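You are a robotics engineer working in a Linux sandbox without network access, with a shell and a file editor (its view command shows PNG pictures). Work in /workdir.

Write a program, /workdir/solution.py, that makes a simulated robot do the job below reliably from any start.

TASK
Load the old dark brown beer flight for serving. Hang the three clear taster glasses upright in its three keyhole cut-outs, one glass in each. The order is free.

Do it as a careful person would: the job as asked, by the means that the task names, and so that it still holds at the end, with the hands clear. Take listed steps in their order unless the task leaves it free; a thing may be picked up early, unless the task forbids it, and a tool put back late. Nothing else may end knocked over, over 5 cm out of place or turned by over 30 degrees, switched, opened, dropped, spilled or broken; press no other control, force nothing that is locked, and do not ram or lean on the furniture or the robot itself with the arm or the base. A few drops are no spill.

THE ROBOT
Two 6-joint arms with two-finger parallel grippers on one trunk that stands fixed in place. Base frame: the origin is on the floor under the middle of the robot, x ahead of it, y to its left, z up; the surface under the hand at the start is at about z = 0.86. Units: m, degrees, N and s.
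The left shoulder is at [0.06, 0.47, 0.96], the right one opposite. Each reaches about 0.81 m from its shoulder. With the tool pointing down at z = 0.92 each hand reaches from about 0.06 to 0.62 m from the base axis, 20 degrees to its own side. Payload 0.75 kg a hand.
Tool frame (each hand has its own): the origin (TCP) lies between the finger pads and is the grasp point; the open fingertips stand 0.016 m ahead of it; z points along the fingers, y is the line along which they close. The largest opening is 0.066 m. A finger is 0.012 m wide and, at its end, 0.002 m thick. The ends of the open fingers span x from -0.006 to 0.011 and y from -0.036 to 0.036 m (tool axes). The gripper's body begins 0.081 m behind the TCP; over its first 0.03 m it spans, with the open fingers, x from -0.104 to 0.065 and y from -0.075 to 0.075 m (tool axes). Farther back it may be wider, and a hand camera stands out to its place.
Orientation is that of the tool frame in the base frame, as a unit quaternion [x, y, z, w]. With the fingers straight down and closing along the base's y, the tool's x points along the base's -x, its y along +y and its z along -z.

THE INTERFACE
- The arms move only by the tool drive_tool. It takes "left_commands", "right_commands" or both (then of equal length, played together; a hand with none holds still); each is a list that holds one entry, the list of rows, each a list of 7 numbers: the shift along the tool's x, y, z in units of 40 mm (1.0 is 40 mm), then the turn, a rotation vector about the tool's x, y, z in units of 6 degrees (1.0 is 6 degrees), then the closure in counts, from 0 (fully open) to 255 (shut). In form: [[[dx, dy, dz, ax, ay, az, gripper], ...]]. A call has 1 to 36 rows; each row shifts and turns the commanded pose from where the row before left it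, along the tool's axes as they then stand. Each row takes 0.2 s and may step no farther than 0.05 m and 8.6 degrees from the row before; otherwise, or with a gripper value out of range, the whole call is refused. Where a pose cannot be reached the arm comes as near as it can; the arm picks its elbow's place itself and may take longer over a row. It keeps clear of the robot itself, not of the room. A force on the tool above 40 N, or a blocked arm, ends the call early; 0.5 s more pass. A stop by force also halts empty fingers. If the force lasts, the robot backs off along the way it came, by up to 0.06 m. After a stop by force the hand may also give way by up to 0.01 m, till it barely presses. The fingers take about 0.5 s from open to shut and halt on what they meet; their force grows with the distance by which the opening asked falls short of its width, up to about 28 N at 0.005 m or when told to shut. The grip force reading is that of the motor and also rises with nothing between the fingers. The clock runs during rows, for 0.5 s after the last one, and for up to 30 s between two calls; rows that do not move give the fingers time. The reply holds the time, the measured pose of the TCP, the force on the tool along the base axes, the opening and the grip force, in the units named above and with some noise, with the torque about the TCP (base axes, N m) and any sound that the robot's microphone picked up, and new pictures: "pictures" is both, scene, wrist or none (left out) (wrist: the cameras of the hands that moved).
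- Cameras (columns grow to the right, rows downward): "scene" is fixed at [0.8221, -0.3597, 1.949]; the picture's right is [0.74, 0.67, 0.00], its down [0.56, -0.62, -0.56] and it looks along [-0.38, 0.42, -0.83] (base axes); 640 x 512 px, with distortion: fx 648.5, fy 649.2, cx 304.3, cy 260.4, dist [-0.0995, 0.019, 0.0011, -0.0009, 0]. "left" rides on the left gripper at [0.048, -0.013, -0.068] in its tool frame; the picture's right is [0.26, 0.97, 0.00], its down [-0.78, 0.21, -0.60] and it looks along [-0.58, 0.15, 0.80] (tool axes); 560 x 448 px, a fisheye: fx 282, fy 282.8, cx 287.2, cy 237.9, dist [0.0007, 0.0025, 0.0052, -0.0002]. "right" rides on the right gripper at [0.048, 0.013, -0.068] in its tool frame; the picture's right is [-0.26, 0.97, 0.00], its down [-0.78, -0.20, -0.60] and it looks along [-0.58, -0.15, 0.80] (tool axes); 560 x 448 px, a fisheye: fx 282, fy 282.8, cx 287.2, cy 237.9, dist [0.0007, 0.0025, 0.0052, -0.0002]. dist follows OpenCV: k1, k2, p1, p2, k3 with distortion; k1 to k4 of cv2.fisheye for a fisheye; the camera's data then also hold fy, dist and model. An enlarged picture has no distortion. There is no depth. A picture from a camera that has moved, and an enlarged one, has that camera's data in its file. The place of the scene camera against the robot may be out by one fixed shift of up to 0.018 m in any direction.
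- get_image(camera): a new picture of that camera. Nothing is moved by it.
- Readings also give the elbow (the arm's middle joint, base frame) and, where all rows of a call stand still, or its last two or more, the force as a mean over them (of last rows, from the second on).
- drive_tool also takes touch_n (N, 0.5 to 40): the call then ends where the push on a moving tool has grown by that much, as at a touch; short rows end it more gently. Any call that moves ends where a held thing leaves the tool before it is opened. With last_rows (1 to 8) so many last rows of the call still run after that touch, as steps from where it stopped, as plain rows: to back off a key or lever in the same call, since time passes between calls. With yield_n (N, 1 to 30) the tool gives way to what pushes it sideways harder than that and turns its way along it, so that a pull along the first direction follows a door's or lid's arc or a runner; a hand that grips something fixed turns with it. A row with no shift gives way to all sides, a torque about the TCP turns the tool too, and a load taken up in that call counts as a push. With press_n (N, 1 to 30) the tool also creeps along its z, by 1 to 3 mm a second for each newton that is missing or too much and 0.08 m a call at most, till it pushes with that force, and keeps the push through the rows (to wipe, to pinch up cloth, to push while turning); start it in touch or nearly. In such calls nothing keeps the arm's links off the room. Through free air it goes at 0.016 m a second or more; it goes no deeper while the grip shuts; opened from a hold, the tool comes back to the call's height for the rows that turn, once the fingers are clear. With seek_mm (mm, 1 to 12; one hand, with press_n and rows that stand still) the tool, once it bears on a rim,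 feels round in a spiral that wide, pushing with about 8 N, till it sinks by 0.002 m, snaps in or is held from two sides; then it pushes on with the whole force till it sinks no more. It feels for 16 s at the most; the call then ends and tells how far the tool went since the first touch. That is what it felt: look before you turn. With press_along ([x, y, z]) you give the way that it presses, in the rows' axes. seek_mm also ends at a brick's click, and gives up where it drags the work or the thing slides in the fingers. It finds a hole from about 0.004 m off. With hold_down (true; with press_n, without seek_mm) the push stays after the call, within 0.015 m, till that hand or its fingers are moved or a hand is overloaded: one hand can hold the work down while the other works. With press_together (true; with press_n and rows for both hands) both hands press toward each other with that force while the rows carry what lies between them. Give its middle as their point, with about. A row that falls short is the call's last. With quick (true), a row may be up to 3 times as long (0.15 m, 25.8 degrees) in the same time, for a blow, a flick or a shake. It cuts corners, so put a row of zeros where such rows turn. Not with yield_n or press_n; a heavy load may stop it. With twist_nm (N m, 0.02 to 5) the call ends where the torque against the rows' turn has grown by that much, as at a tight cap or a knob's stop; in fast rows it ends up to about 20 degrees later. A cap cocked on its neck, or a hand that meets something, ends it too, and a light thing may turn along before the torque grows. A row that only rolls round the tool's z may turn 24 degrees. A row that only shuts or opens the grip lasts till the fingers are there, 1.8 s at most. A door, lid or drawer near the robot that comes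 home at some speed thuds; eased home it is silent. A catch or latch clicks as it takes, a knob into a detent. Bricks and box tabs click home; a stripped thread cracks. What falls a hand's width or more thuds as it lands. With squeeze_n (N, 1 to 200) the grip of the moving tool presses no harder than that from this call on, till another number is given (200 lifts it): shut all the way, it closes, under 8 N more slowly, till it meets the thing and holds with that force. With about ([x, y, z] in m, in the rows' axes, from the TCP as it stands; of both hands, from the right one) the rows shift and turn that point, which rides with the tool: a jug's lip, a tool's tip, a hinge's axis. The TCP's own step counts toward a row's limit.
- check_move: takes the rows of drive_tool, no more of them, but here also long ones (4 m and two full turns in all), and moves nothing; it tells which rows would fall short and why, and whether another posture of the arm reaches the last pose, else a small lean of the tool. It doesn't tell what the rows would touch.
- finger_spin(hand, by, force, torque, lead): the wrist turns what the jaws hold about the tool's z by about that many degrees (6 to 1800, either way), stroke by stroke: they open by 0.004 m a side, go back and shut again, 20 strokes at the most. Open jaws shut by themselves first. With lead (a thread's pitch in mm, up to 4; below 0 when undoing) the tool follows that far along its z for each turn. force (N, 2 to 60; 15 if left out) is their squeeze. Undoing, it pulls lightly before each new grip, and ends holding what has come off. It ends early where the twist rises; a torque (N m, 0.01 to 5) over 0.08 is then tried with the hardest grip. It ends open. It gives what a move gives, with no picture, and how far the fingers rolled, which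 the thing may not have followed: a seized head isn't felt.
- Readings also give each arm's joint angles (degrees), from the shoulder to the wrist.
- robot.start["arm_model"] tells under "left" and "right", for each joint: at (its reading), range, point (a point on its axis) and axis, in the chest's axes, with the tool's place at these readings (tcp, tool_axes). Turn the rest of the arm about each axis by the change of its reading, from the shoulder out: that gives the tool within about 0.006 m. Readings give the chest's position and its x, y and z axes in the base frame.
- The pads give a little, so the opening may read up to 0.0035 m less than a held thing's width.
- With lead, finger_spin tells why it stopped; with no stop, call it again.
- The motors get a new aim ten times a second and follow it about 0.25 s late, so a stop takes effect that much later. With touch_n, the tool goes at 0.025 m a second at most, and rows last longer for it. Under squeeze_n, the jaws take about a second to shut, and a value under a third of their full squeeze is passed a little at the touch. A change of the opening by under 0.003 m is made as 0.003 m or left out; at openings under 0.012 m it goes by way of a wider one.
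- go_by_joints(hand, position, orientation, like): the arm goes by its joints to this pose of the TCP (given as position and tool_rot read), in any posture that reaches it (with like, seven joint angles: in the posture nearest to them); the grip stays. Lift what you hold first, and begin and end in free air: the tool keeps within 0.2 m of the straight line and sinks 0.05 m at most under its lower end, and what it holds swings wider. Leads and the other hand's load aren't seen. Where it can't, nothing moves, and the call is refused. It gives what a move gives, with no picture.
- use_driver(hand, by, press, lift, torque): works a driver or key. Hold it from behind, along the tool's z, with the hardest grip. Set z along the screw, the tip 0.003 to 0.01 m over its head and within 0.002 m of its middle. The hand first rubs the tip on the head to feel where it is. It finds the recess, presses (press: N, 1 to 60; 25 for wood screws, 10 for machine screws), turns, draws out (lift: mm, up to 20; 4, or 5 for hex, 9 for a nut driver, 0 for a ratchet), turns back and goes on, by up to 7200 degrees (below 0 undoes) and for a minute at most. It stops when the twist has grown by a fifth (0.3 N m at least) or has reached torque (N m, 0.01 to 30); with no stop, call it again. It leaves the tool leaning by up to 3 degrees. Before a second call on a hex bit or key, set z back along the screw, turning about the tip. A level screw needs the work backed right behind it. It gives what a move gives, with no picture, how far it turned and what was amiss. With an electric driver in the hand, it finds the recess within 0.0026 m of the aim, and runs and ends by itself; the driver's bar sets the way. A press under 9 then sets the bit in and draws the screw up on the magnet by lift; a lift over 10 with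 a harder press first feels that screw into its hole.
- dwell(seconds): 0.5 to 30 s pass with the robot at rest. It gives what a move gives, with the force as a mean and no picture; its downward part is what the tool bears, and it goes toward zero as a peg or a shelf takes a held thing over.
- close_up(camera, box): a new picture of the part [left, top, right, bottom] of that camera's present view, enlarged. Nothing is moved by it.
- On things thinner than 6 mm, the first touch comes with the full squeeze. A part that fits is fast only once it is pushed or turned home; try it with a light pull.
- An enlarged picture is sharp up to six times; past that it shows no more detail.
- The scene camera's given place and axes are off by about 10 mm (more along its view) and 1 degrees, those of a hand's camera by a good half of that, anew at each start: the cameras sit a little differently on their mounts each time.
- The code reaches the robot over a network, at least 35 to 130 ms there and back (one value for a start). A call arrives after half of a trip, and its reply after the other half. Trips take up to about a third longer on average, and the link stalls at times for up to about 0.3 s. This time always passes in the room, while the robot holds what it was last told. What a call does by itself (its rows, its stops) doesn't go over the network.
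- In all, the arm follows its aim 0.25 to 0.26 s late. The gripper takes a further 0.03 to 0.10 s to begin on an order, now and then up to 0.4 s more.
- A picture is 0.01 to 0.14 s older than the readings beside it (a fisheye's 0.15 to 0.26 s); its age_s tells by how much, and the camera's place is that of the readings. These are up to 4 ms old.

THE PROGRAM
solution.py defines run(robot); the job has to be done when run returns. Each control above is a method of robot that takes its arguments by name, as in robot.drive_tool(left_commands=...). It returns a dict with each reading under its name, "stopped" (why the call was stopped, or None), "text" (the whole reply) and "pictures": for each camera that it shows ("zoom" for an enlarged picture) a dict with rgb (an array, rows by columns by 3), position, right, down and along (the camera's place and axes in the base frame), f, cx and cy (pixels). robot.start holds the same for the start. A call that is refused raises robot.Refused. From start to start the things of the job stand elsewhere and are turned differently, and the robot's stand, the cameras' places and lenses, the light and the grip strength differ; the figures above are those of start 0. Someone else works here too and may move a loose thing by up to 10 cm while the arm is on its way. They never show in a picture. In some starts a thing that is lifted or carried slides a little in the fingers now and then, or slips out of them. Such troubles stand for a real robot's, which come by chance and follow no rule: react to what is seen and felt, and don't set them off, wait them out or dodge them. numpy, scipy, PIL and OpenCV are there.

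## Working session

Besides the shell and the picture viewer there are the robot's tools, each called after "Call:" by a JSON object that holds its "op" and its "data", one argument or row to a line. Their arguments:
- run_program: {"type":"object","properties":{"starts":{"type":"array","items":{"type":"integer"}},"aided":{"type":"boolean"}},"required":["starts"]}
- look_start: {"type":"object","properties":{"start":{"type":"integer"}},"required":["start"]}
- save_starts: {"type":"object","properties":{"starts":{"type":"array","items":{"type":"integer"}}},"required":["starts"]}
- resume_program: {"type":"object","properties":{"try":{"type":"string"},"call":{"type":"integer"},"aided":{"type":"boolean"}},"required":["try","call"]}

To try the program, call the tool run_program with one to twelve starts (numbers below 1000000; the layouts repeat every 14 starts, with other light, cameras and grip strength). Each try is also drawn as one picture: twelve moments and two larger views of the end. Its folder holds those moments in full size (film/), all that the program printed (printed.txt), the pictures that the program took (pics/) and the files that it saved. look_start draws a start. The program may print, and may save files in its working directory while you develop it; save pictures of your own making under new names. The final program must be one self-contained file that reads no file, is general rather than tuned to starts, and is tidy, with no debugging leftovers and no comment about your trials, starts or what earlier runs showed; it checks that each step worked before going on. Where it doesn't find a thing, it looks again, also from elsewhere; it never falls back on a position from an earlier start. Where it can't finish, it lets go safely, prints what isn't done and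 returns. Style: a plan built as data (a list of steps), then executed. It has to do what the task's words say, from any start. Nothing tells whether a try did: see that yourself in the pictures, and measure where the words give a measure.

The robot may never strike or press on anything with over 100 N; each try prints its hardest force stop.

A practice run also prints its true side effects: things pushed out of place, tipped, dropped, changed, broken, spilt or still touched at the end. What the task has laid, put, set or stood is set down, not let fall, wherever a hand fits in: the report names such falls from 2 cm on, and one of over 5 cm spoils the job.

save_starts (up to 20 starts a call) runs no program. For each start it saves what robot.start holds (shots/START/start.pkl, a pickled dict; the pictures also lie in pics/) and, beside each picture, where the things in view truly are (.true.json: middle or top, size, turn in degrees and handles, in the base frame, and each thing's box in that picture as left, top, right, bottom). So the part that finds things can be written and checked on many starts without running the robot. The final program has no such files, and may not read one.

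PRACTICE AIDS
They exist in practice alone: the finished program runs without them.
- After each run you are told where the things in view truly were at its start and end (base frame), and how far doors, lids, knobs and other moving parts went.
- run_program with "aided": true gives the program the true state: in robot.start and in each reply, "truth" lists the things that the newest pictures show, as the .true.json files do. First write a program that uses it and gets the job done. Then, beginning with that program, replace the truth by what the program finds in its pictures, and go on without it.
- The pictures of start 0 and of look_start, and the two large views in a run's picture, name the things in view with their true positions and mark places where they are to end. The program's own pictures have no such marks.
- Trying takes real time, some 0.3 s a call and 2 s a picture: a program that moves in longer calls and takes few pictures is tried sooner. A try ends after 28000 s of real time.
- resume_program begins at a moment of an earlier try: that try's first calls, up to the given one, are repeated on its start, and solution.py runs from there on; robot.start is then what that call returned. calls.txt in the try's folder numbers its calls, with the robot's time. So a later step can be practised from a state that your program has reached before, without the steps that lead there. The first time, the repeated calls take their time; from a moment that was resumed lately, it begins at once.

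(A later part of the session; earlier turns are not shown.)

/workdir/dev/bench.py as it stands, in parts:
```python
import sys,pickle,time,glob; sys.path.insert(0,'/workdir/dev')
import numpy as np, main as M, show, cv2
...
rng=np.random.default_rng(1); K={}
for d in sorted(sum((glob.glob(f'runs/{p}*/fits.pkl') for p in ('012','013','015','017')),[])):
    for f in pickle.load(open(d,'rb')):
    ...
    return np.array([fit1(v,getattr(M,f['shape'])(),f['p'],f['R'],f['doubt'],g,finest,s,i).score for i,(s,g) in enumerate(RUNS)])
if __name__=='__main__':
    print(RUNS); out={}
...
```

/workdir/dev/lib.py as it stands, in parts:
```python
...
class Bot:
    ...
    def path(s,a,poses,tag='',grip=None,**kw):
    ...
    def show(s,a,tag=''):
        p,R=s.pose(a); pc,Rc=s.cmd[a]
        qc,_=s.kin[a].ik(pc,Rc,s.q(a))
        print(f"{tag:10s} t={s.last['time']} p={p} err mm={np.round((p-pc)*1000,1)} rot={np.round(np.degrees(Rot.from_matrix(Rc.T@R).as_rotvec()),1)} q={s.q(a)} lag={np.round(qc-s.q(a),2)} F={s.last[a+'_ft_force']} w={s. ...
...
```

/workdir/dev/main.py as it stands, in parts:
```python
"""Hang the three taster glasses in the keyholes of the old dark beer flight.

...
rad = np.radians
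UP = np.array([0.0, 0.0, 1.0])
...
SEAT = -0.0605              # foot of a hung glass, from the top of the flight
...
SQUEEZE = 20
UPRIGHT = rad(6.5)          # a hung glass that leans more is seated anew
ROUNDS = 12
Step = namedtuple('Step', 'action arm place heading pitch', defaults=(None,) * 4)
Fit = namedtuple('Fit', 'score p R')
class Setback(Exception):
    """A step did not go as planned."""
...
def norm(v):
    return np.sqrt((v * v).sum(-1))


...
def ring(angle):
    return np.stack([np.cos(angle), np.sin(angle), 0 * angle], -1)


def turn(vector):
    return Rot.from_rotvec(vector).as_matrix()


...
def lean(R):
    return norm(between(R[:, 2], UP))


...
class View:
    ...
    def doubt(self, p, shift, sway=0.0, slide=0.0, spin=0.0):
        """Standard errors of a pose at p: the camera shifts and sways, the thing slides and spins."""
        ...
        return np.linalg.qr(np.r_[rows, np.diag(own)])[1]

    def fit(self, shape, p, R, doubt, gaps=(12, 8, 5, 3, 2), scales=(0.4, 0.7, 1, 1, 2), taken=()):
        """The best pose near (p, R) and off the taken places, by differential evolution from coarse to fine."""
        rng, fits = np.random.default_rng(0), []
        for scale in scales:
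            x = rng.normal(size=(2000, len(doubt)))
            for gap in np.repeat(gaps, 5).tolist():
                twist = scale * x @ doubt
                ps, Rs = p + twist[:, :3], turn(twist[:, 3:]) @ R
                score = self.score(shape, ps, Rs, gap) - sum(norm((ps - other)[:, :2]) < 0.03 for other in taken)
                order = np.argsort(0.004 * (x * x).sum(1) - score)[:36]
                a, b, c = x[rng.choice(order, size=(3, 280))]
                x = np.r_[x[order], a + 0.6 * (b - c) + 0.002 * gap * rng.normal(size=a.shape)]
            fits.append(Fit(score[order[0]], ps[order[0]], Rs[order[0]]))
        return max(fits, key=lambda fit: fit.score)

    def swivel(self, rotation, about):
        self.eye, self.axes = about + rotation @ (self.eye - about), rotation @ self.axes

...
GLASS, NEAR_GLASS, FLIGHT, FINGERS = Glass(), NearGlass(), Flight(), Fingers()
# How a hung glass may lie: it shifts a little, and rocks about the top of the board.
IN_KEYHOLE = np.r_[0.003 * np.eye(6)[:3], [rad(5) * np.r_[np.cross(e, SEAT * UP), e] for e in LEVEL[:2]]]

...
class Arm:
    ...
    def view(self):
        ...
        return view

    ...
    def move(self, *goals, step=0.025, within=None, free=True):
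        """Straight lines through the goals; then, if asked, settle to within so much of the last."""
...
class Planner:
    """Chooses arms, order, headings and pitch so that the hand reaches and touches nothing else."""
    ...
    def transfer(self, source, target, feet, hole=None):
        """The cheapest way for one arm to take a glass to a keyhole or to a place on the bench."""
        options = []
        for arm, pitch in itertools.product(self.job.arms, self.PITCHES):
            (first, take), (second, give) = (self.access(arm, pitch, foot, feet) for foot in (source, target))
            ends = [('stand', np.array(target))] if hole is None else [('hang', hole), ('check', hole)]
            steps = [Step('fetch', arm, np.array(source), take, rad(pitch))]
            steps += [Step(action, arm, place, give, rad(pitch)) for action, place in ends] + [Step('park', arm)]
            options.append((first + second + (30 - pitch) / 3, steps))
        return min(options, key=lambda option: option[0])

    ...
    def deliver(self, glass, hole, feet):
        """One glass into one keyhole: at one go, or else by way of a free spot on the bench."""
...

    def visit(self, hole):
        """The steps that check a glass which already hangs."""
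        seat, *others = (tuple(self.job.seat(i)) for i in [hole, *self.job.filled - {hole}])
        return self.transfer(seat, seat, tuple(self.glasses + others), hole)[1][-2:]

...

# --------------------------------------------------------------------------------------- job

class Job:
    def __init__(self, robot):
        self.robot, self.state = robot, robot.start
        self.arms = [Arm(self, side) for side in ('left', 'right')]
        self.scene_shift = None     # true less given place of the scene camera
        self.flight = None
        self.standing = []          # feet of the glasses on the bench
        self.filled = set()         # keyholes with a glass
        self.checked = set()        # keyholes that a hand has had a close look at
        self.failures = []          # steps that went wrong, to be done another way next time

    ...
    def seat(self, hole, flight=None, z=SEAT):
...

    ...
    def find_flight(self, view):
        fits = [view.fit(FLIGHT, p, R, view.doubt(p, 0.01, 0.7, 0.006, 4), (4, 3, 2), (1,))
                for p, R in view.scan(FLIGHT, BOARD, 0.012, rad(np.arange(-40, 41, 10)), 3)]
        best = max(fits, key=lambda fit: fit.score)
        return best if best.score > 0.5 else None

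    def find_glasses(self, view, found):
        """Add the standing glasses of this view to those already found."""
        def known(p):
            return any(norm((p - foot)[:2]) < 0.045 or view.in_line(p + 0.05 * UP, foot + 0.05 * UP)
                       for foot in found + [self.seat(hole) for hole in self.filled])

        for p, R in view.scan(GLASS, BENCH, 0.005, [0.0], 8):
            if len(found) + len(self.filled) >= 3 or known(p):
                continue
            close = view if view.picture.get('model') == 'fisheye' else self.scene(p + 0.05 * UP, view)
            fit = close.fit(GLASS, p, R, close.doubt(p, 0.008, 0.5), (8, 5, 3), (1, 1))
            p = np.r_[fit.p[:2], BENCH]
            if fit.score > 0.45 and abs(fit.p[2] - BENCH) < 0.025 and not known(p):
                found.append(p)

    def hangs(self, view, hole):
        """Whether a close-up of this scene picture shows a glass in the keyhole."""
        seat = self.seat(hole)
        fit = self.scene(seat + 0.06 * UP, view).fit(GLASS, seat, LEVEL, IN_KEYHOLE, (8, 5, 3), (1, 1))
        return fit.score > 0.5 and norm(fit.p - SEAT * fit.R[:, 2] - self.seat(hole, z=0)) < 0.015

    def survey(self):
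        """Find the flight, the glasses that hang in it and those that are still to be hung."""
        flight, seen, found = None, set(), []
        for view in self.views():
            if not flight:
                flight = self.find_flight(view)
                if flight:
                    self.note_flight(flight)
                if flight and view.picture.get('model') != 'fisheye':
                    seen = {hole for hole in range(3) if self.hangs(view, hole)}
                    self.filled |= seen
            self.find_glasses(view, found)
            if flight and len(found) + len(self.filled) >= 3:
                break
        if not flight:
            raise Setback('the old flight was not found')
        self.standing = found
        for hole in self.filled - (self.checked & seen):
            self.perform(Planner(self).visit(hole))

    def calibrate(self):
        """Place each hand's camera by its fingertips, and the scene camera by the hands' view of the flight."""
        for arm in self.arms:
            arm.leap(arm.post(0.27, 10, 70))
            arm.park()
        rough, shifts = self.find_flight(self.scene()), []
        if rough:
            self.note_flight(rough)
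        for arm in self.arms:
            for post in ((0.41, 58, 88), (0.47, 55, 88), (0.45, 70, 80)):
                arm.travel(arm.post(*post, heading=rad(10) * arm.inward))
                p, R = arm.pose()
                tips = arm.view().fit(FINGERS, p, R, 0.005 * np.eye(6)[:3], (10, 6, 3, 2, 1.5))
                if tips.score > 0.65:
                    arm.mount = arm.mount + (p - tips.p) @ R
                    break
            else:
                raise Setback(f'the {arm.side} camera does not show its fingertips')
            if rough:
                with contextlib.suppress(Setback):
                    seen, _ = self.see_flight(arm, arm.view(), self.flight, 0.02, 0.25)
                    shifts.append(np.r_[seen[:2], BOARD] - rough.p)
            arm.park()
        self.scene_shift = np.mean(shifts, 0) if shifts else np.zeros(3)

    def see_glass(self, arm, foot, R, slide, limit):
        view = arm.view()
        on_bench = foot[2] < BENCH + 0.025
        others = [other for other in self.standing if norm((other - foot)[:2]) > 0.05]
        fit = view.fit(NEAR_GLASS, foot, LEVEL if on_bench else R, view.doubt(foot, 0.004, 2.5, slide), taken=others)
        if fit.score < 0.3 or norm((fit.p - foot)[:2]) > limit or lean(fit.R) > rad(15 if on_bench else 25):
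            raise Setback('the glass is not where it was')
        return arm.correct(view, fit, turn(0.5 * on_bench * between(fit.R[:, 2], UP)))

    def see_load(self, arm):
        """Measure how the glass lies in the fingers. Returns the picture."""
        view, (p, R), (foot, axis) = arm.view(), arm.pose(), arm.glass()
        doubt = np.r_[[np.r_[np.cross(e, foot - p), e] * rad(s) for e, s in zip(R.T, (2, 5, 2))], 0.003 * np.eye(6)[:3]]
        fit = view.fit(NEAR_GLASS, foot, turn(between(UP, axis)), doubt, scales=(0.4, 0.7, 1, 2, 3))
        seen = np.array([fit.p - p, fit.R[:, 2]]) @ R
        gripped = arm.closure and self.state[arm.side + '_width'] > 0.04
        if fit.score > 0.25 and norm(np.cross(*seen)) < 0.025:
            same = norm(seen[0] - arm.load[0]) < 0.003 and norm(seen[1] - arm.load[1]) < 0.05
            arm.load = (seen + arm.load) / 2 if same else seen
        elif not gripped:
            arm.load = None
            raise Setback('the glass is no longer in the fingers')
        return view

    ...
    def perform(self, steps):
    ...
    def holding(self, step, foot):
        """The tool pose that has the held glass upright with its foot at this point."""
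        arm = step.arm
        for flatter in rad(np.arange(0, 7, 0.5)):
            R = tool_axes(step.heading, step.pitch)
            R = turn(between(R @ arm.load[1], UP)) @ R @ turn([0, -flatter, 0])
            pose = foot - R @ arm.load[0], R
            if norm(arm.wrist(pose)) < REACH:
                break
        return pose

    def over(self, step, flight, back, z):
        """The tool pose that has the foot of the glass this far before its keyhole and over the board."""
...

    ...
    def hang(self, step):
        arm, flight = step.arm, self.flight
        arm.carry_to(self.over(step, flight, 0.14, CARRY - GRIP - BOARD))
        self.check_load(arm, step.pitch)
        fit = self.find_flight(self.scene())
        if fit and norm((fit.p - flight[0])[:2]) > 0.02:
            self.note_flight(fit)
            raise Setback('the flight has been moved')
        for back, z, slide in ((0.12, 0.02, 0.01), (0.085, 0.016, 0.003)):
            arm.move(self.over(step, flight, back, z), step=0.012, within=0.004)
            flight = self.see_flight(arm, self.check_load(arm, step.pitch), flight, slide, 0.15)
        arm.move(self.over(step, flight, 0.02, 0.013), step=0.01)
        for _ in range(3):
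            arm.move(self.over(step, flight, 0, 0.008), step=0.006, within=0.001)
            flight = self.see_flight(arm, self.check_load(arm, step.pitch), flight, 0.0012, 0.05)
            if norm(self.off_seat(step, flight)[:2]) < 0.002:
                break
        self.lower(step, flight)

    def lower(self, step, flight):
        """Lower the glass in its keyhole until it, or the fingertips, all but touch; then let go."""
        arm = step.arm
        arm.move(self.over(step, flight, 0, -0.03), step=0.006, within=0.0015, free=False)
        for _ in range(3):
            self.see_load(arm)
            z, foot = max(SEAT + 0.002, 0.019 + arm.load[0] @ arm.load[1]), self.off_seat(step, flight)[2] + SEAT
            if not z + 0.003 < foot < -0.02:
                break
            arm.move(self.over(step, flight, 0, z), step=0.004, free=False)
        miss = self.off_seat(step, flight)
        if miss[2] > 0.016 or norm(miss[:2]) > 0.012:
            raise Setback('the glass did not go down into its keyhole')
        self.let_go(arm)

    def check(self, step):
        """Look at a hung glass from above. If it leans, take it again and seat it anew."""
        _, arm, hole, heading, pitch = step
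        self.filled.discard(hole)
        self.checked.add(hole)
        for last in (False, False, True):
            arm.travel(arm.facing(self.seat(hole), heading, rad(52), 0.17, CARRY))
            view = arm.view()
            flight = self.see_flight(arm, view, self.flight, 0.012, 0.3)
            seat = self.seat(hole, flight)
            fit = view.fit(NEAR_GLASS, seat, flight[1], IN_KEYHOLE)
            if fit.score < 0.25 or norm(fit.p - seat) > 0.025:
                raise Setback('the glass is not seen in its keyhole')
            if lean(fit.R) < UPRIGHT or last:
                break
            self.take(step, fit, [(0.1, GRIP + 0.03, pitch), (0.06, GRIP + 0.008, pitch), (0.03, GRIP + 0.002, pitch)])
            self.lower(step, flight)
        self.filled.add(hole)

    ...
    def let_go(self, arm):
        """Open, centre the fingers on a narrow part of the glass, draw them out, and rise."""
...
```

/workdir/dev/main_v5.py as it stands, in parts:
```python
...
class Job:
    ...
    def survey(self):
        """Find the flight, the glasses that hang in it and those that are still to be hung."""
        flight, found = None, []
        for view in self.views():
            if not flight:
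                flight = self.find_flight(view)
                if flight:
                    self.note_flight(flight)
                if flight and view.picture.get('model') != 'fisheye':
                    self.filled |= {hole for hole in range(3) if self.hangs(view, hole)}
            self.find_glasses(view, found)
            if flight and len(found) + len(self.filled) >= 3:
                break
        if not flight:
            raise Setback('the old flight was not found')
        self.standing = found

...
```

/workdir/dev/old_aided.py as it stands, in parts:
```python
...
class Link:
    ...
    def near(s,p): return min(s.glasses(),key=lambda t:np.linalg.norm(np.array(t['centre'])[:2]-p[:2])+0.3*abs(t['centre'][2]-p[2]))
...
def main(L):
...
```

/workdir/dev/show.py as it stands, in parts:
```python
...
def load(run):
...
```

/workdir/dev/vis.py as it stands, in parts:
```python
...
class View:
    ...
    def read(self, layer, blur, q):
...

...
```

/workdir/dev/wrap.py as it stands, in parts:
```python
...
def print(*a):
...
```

```bash
cd /workdir && cp dev/main.py dev/main_v6.py && python - <<'EOF'
s=open('dev/main.py').read()
def rep(a,b):
    global s
    assert s.count(a)==1,(s.count(a),a)
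    s=s.replace(a,b)
i=s.index('    def fit(self, shape'); j=s.index('    def swivel(')
s=s[:i]+'''    def fit(self, shape, p, R, doubt, gap=2, taken=()):
        """The best pose near (p, R) and off the taken places, from several runs of differential evolution."""
        rng, fits = np.random.default_rng(0), []
        for spread, coarse in ((1, 1.5), (2, 1.5), (2, 1.5), (2, 2.5)):
            x = rng.normal(size=(2000, len(doubt)))
            for blur in np.repeat(np.geomspace(coarse * gap, gap, 3), 8).tolist():
                twist = spread * x @ doubt
                ps, Rs = p + twist[:, :3], turn(twist[:, 3:]) @ R
                score = self.score(shape, ps, Rs, blur) - sum(norm((ps - other)[:, :2]) < 0.03 for other in taken)
                order = np.argsort(0.004 * (x * x).sum(1) - score)[:36]
                a, b, c = x[rng.choice(order, size=(3, 280))]
                x = np.r_[x[order], a + 0.6 * (b - c) + 0.005 * rng.normal(size=a.shape)]
            fits.append(Fit(score[order[0]], ps[order[0]], Rs[order[0]]))
        return max(fits, key=lambda fit: fit.score)

'''+s[j:]
rep("view.doubt(p, 0.01, 0.7, 0.006, 4), (4, 3, 2), (1,))","view.doubt(p, 0.006, 0.4, 0.004, 2.5))")
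rep("close.doubt(p, 0.008, 0.5), (8, 5, 3), (1, 1))","close.doubt(p, 0.006, 0.35), 3)")
rep("IN_KEYHOLE, (8, 5, 3), (1, 1))","IN_KEYHOLE, 3)")
rep("0.005 * np.eye(6)[:3], (10, 6, 3, 2, 1.5))","0.005 * np.eye(6)[:3], 1.5)")
rep("rad(np.arange(0, 7, 0.5))","rad(np.arange(0, 7, 0.5))")
rep("doubt, scales=(0.4, 0.7, 1, 2, 3))","doubt)")
rep("zip(R.T, (2, 5, 2))], 0.003 * np.eye(6)[:3]]","zip(R.T, (2.5, 6, 2.5))], 0.004 * np.eye(6)[:3]]")
rep("np.r_[0.003 * np.eye(6)[:3], [rad(5) *","np.r_[0.0025 * np.eye(6)[:3], [rad(3.5) *")
open('dev/main.py','w').write(s)
EOF
cat > dev/bench2.py <<'EOF'
import sys,pickle,time,glob; sys.path.insert(0,'/workdir/dev')
import numpy as np, main as M, show, cv2
from main import *
from multiprocessing import Pool
cv2.setNumThreads(1)
np.set_printoptions(precision=2,suppress=True,linewidth=200)
rng=np.random.default_rng(1); K={}
for d in sorted(sum((glob.glob(f'runs/{p}*/fits.pkl') for p in ('012','013','015','017')),[])):
    first=None
    for f in pickle.load(open(d,'rb')):
        k=f['who'].replace('inspect','check')
        if k not in('hangs','find_glasses','see_glass','check'): continue
        T=[t for t in f['truth'] if t['name']=='taster glass']
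        t=min(T,key=lambda t:norm(t['centre']-(f['p']+0.05*UP))) if T else None
        f['t']=t; dist=norm(t['centre']-(f['p']+0.05*UP)) if t else 1
        lab='true' if dist<0.04 else 'false' if dist>0.055 else None
        if k=='check': lab='true'
        if k=='see_glass' and f['up']=='let_go': k='let_go'
        if lab is None: continue
        L=K.setdefault((k,lab),[]); f['run']=d.split('/')[1]; L.append(f); f.pop('state')
        if len(L)>(45 if k not in('check','let_go') else 90): L.sort(key=lambda f:f['fit'][0]*(1 if lab=='true' else -1)); L.pop(rng.integers(30,len(L)))
def one(f):
    v=show.view(f); k=f['who']; p,R=f['p'],f['R']
    if k=='hangs': return v.fit(GLASS,p,R,IN_KEYHOLE,3)
    if k=='find_glasses': return v.fit(GLASS,p,R,v.doubt(p,0.006,0.35),3)
    if k=='see_glass': return v.fit(NEAR_GLASS,p,R,f['doubt'],taken=f['args'][1].get('taken',()))
    return v.fit(NEAR_GLASS,p,R,IN_KEYHOLE)
if __name__=='__main__':
    with Pool(2) as P:
        for k,L in sorted(K.items()):
            t=time.time(); R=P.map(one,L); s=np.array([r.score for r in R]); o=np.array([f['fit'][0] for f in L]); sl=slice(0,7) if k[1]=='true' else slice(-7,None)
            print(k,len(L),'%.2fs'%((time.time()-t)*2/len(L)),'old',np.sort(o)[sl],'new',np.sort(s)[sl],flush=True)
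            if k[1]=='true' and k[0] in('check','hangs','let_go'):
                e=np.array([np.degrees(lean(r.R))-f['t']['tilt'] for r,f in zip(R,L)]); print('   tilt err',e.mean().round(1),e.std().round(1),np.sort(e)[:3],np.sort(e)[-5:])
            if k==('find_glasses','false') or k==('see_glass','false'):
                for i in np.argsort(-s)[:5]: print('   ',L[i]['run'],L[i]['n'],s[i].round(2),(R[i].p-L[i]['p'])*1000,L[i]['t'] and (R[i].p+0.0525*UP-L[i]['t']['centre'])*1000)
EOF
OMP_NUM_THREADS=1 OPENBLAS_NUM_THREADS=1 timeout 570 python dev/bench2.py
```

```text
('check', 'true') 79 0.43s old [0.28 0.35 0.35 0.36 0.4  0.4  0.41] new [0.45 0.45 0.46 0.46 0.48 0.49 0.49]
   tilt err 0.6 1.0 [-1.71 -1.   -0.91] [2.54 2.57 2.59 2.76 4.42]
('find_glasses', 'false') 3 0.34s old [0.18 0.23 0.23] new [0.23 0.24 0.26]
    017_start21 24 0.26 [ -7.05  -1.81 -10.86] [107.95  78.19 -11.36]
    017_start21 90 0.24 [ -3.31  -8.03 -12.66] [ 96.69  76.97 -13.16]
    012_start5 24 0.23 [-3.86 10.61 -3.35] [185.14 -39.39  -3.85]
('find_glasses', 'true') 45 0.28s old [0.53 0.56 0.58 0.58 0.59 0.59 0.59] new [0.58 0.6  0.6  0.61 0.61 0.61 0.61]
('hangs', 'false') 45 0.30s old [0.36 0.36 0.37 0.37 0.37 0.39 0.41] new [0.41 0.41 0.41 0.42 0.42 0.43 0.44]
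('hangs', 'true') 45 0.30s old [0.43 0.48 0.5  0.5  0.51 0.52 0.52] new [0.5  0.51 0.52 0.52 0.53 0.53 0.54]
   tilt err 2.6 3.1 [-1.72 -1.12 -0.68] [ 8.33  9.04  9.95 11.09 11.91]
('let_go', 'true') 87 0.48s old [0.25 0.33 0.34 0.35 0.38 0.4  0.4 ] new [0.33 0.35 0.36 0.36 0.4  0.4  0.41]
   tilt err 0.7 1.5 [-2.49 -1.3  -1.2 ] [3.25 3.57 4.46 5.61 7.85]
('see_glass', 'false') 16 0.49s old [0.46 0.49 0.52 0.56 0.57 0.58 0.64] new [0.51 0.52 0.57 0.58 0.65 0.66 0.69]
    013_start10 28 0.69 [-19.64  59.99   2.14] [  3.37 -11.97  -2.97]
    013_start0 160 0.66 [35.77 47.92  0.55] [ 3.67 -0.6  -7.43]
    017_start19 29 0.65 [-51.78  11.53   0.76] [26.3  -3.12 -1.39]
    013_start1 31 0.58 [-14.57  48.     3.55] [ 3.93 -4.74 -2.05]
    012_start7 29 0.57 [ -4.74 -52.01   2.87] [5.07 4.34 0.07]
('see_glass', 'true') 45 0.50s old [0.28 0.29 0.31 0.32 0.34 0.35 0.35] new [0.36 0.38 0.38 0.38 0.38 0.39 0.4 ]
```

```bash
cd /workdir && cat > dev/bench3.py <<'EOF'
from bench2 import *
def empty(f):
    v=show.view(f); out=[]
    for s in (1,-1):
        p=f['p']+s*0.09*f['R'][:,1]; T=[t for t in f['truth'] if t['name']=='taster glass']; fl=[t for t in f['truth'] if t['name']=='old beer flight']
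        if fl and abs(p[1]-fl[0]['centre'][1])<0.12 and min(norm(t['centre']-(p+0.05*UP)) for t in T)>0.06:
            r=v.fit(NEAR_GLASS,p,f['R'],IN_KEYHOLE); out.append(r.score)
    return out
def away(f):
    # the glass 7 cm from where it is expected
    v=show.view(f); rng=np.random.default_rng(f['n']); d=0.075*ring(rng.uniform(0,6.28)); r=v.fit(NEAR_GLASS,f['p']+d,f['R'],f['doubt'])
    return r.score,norm((r.p-f['p']-d)[:2]),norm(r.p-f['fit'][1]),np.degrees(lean(r.R)),norm(f['p']-f['eye']),r.p[2]-f['p'][2]
if __name__=='__main__':
    with Pool(2) as P:
        print('empty',np.sort(sum(P.map(empty,K['check','true']),[]))[-10:])
        L=K['see_glass','false']
        for f,r in zip(L,P.map(one,L)): print(f['run'],f['n'],f['up'],'%.2f %.2f'%(f['fit'][0],r.score),(r.p-f['p'])*1000,'%.0f'%np.degrees(lean(r.R)),f['t'] and (r.p+0.0525*UP-f['t']['centre'])*1000)
        S=pickle.load(open('/tmp/near.pkl','rb')); L=[f for seq in S for f in seq[1:]][::4]
        A=np.array(P.map(away,L)); ok=(A[:,1]<0.025)&(A[:,3]<15); print(len(A),ok.sum()); print(A[ok][np.argsort(-A[ok,0])[:12]])
EOF
OMP_NUM_THREADS=1 OPENBLAS_NUM_THREADS=1 timeout 570 python dev/bench3.py
```

```text
empty [0.32 0.32 0.32 0.33 0.33 0.33 0.33 0.34 0.34 0.35]
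012_start11 85 take 0.34 0.38 [-22.76 -10.78  -3.32] 11 [ 55.89 -59.78  -9.27]
012_start4 31 take 0.38 0.40 [-15.94  -8.02   8.91] 5 [-79.01  52.16   1.13]
012_start4 33 take 0.31 0.31 [10.84 -2.18 -6.37] 3 [-50.4   43.39  -6.7 ]
012_start4 35 take 0.21 0.27 [18.16 12.34 -8.06] 2 [-32.38  55.83 -14.75]
012_start7 29 take 0.57 0.57 [ -4.74 -52.01   2.87] 3 [5.07 4.34 0.07]
013_start0 160 take 0.64 0.66 [35.77 47.92  0.55] 1 [ 3.67 -0.6  -7.43]
013_start1 31 take 0.58 0.58 [-14.57  48.     3.55] 2 [ 3.93 -4.74 -2.05]
013_start10 28 take 0.46 0.69 [-19.64  59.99   2.14] 1 [  3.37 -11.97  -2.97]
013_start12 28 take 0.11 0.25 [40.43 20.79 32.39] 12 [115.78  65.37  31.9 ]
013_start2 138 take 0.52 0.52 [  4.68 -66.73  -0.3 ] 1 [-1.57  4.61 -0.87]
013_start3 28 take 0.23 0.26 [39.64 15.98 31.92] 12 [-36.59  -2.21  25.84]
013_start6 91 take 0.49 0.51 [-19.22 -37.45   1.81] 1 [ 4.94 13.96  0.26]
017_start14 29 take 0.34 0.38 [ 13.39 -59.37  -0.01] 1 [16.62  4.36 -9.18]
017_start16 88 take 0.22 0.20 [-40.02  11.07 -28.06] 13 [ 35.11 -11.51 -30.39]
017_start17 29 take 0.42 0.47 [-31.34 -50.71   1.87] 1 [ 7.48  9.93 -1.63]
017_start19 29 take 0.56 0.65 [-51.78  11.53   0.76] 1 [26.3  -3.12 -1.39]
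156 53
[[ 0.44  0.02  0.09  4.74  0.18  0.01]
 [ 0.42  0.01  0.07  3.99  0.2   0.  ]
 [ 0.41  0.02  0.09  1.89  0.19 -0.  ]
 [ 0.4   0.01  0.08  7.26  0.19  0.02]
 [ 0.39  0.    0.07  6.25  0.21 -0.  ]
 [ 0.36  0.02  0.09 12.8   0.12  0.01]
 [ 0.35  0.02  0.08  7.91  0.2  -0.01]
 [ 0.33  0.02  0.07 13.2   0.12  0.01]
 [ 0.33  0.    0.08 11.04  0.12  0.01]
 [ 0.29  0.02  0.06  1.74  0.18  0.  ]
 [ 0.29  0.01  0.08  2.06  0.19 -0.01]
 [ 0.29  0.01  0.07  8.91  0.17 -0.02]]
```

```bash
cd /workdir && python - <<'EOF'
s=open('dev/main.py').read()
def rep(a,b):
    global s
    assert s.count(a)==1,(s.count(a),a)
    s=s.replace(a,b)
rep("UPRIGHT = rad(6.5) ","UPRIGHT = rad(6.0) ")
rep("""        self.checked = set()        # keyholes that a hand has had a close look at
""","""        self.tried = set()          # keyholes that may have got one
""")
rep("flight, seen, found = None, set(), []","flight, found = None, []")
rep("""                    seen = {hole for hole in range(3) if self.hangs(view, hole)}
                    self.filled |= seen
""","""                    self.filled |= {hole for hole in self.tried - self.filled if self.hangs(view, hole)}
""")
rep("""        for hole in self.filled - (self.checked & seen):
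            self.perform(Planner(self).visit(hole))
""","")
rep("return fit.score > 0.5 and norm(fit.p - SEAT","return fit.score > 0.47 and norm(fit.p - SEAT")
rep("if fit.score < 0.3 or norm((fit.p - foot)[:2]) > limit","if fit.score < 0.32 or norm((fit.p - foot)[:2]) > limit")
i=s.index('    def visit(self, hole):'); j=s.index('# --------------------------------------------------------------------------------------- job')
s=s[:i]+'''    def checks(self):
        """The steps that look at each glass once all three hang."""
        seats = [tuple(self.job.seat(hole)) for hole in range(3)]
        ways = [self.transfer(seat, seat, tuple(sorted(set(seats) - {seat})), hole)[1] for hole, seat in enumerate(seats)]
        return [step for _, hang, park in ways for step in (hang._replace(action='check'), park)]

    def plan(self):
        """The steps for as many glasses as can be hung, and the final checks if that is all of them."""
        if not self.holes:
            return self.checks()
        for count in range(min(len(self.glasses), len(self.holes)), 0, -1):
            options = []
            for glasses, holes in itertools.product(*(itertools.permutations(x, count) for x in (self.glasses, self.holes))):
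                feet = set(self.glasses) | {tuple(self.job.seat(hole)) for hole in self.job.filled}
                total, steps = 0, []
                for glass, hole in zip(glasses, holes):
                    feet.remove(glass)
                    cost, more = self.deliver(glass, hole, tuple(sorted(feet)))
                    total, steps = total + cost, steps + more + [Step('confirm')]
                    feet.add(tuple(self.job.seat(hole)))
                options.append((total, steps))
            total, steps = min(options, key=lambda option: option[0])
            if total < np.inf:
                return steps + (self.checks() if count == len(self.holes) else [])
        raise Setback('no glass was found that an arm can bring to a free keyhole')


'''+s[j:]
rep("""            ends = [('stand', np.array(target))] if hole is None else [('hang', hole), ('check', hole)]
            steps = [Step('fetch', arm, np.array(source), take, rad(pitch))]
            steps += [Step(action, arm, place, give, rad(pitch)) for action, place in ends] + [Step('park', arm)]
""","""            action, place = ('stand', np.array(target)) if hole is None else ('hang', hole)
            steps = [Step('fetch', arm, np.array(source), take, rad(pitch)),
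                     Step(action, arm, place, give, rad(pitch)), Step('park', arm)]
""")
rep("""        arm = step.arm
        arm.move(self.over(step, flight, 0, -0.03), step=0.006, within=0.0015, free=False)
""","""        arm = step.arm
        self.tried.add(step.place)
        self.filled.discard(step.place)
        arm.move(self.over(step, flight, 0, -0.03), step=0.006, within=0.0015, free=False)
""")
rep("""            raise Setback('the glass did not go down into its keyhole')
        self.let_go(arm)
""","""            raise Setback('the glass did not go down into its keyhole')
        self.let_go(arm)
        self.filled.add(step.place)
""")
rep("""        self.filled.discard(hole)
        self.checked.add(hole)
""","")
rep("""            if fit.score < 0.25 or norm(fit.p - seat) > 0.025:
                raise""","""            if fit.score < 0.38:
                self.filled.discard(hole)
                raise""")
rep("""            self.lower(step, flight)
        self.filled.add(hole)
""","""            foot, axis = arm.glass()
            self.lower(step, (flight[0] + foot - SEAT * axis - self.seat(hole, flight, 0), flight[1]))
""")
open('dev/main.py','w').write(s)
EOF
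sed -n '/def lower/,/def stand/p' dev/main.py
```

```text
    def lower(self, step, flight):
        """Lower the glass in its keyhole until it, or the fingertips, all but touch; then let go."""
        arm = step.arm
        self.tried.add(step.place)
        self.filled.discard(step.place)
        arm.move(self.over(step, flight, 0, -0.03), step=0.006, within=0.0015, free=False)
        for _ in range(3):
            self.see_load(arm)
            z, foot = max(SEAT + 0.002, 0.019 + arm.load[0] @ arm.load[1]), self.off_seat(step, flight)[2] + SEAT
            if not z + 0.003 < foot < -0.02:
                break
            arm.move(self.over(step, flight, 0, z), step=0.004, free=False)
        miss = self.off_seat(step, flight)
        if miss[2] > 0.016 or norm(miss[:2]) > 0.012:
            raise Setback('the glass did not go down into its keyhole')
        self.let_go(arm)
        self.filled.add(step.place)

    def check(self, step):
        """Look at a hung glass from above. If it leans, take it again and seat it anew."""
        _, arm, hole, heading, pitch = step
        for last in (False, False, True):
            arm.travel(arm.facing(self.seat(hole), heading, rad(52), 0.17, CARRY))
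            view = arm.view()
            flight = self.see_flight(arm, view, self.flight, 0.012, 0.3)
            seat = self.seat(hole, flight)
            fit = view.fit(NEAR_GLASS, seat, flight[1], IN_KEYHOLE)
            if fit.score < 0.38:
                self.filled.discard(hole)
                raise Setback('the glass is not seen in its keyhole')
            if lean(fit.R) < UPRIGHT or last:
                break
            self.take(step, fit, [(0.1, GRIP + 0.03, pitch), (0.06, GRIP + 0.008, pitch), (0.03, GRIP + 0.002, pitch)])
            foot, axis = arm.glass()
            self.lower(step, (flight[0] + foot - SEAT * axis - self.seat(hole, flight, 0), flight[1]))

    def stand(self, step):
```

```bash
cd /workdir && python - <<'EOF'
s=open('dev/main.py').read()
a="""                self.filled.discard(hole)
                raise Setback('the glass is not seen in its keyhole')"""
b="""                self.filled.discard(hole)
                self.tried.discard(hole)
                raise Setback('the glass is not seen in its keyhole')"""
assert a in s
open('dev/main.py','w').write(s.replace(a,b))
EOF
```

```text
(no output)
```

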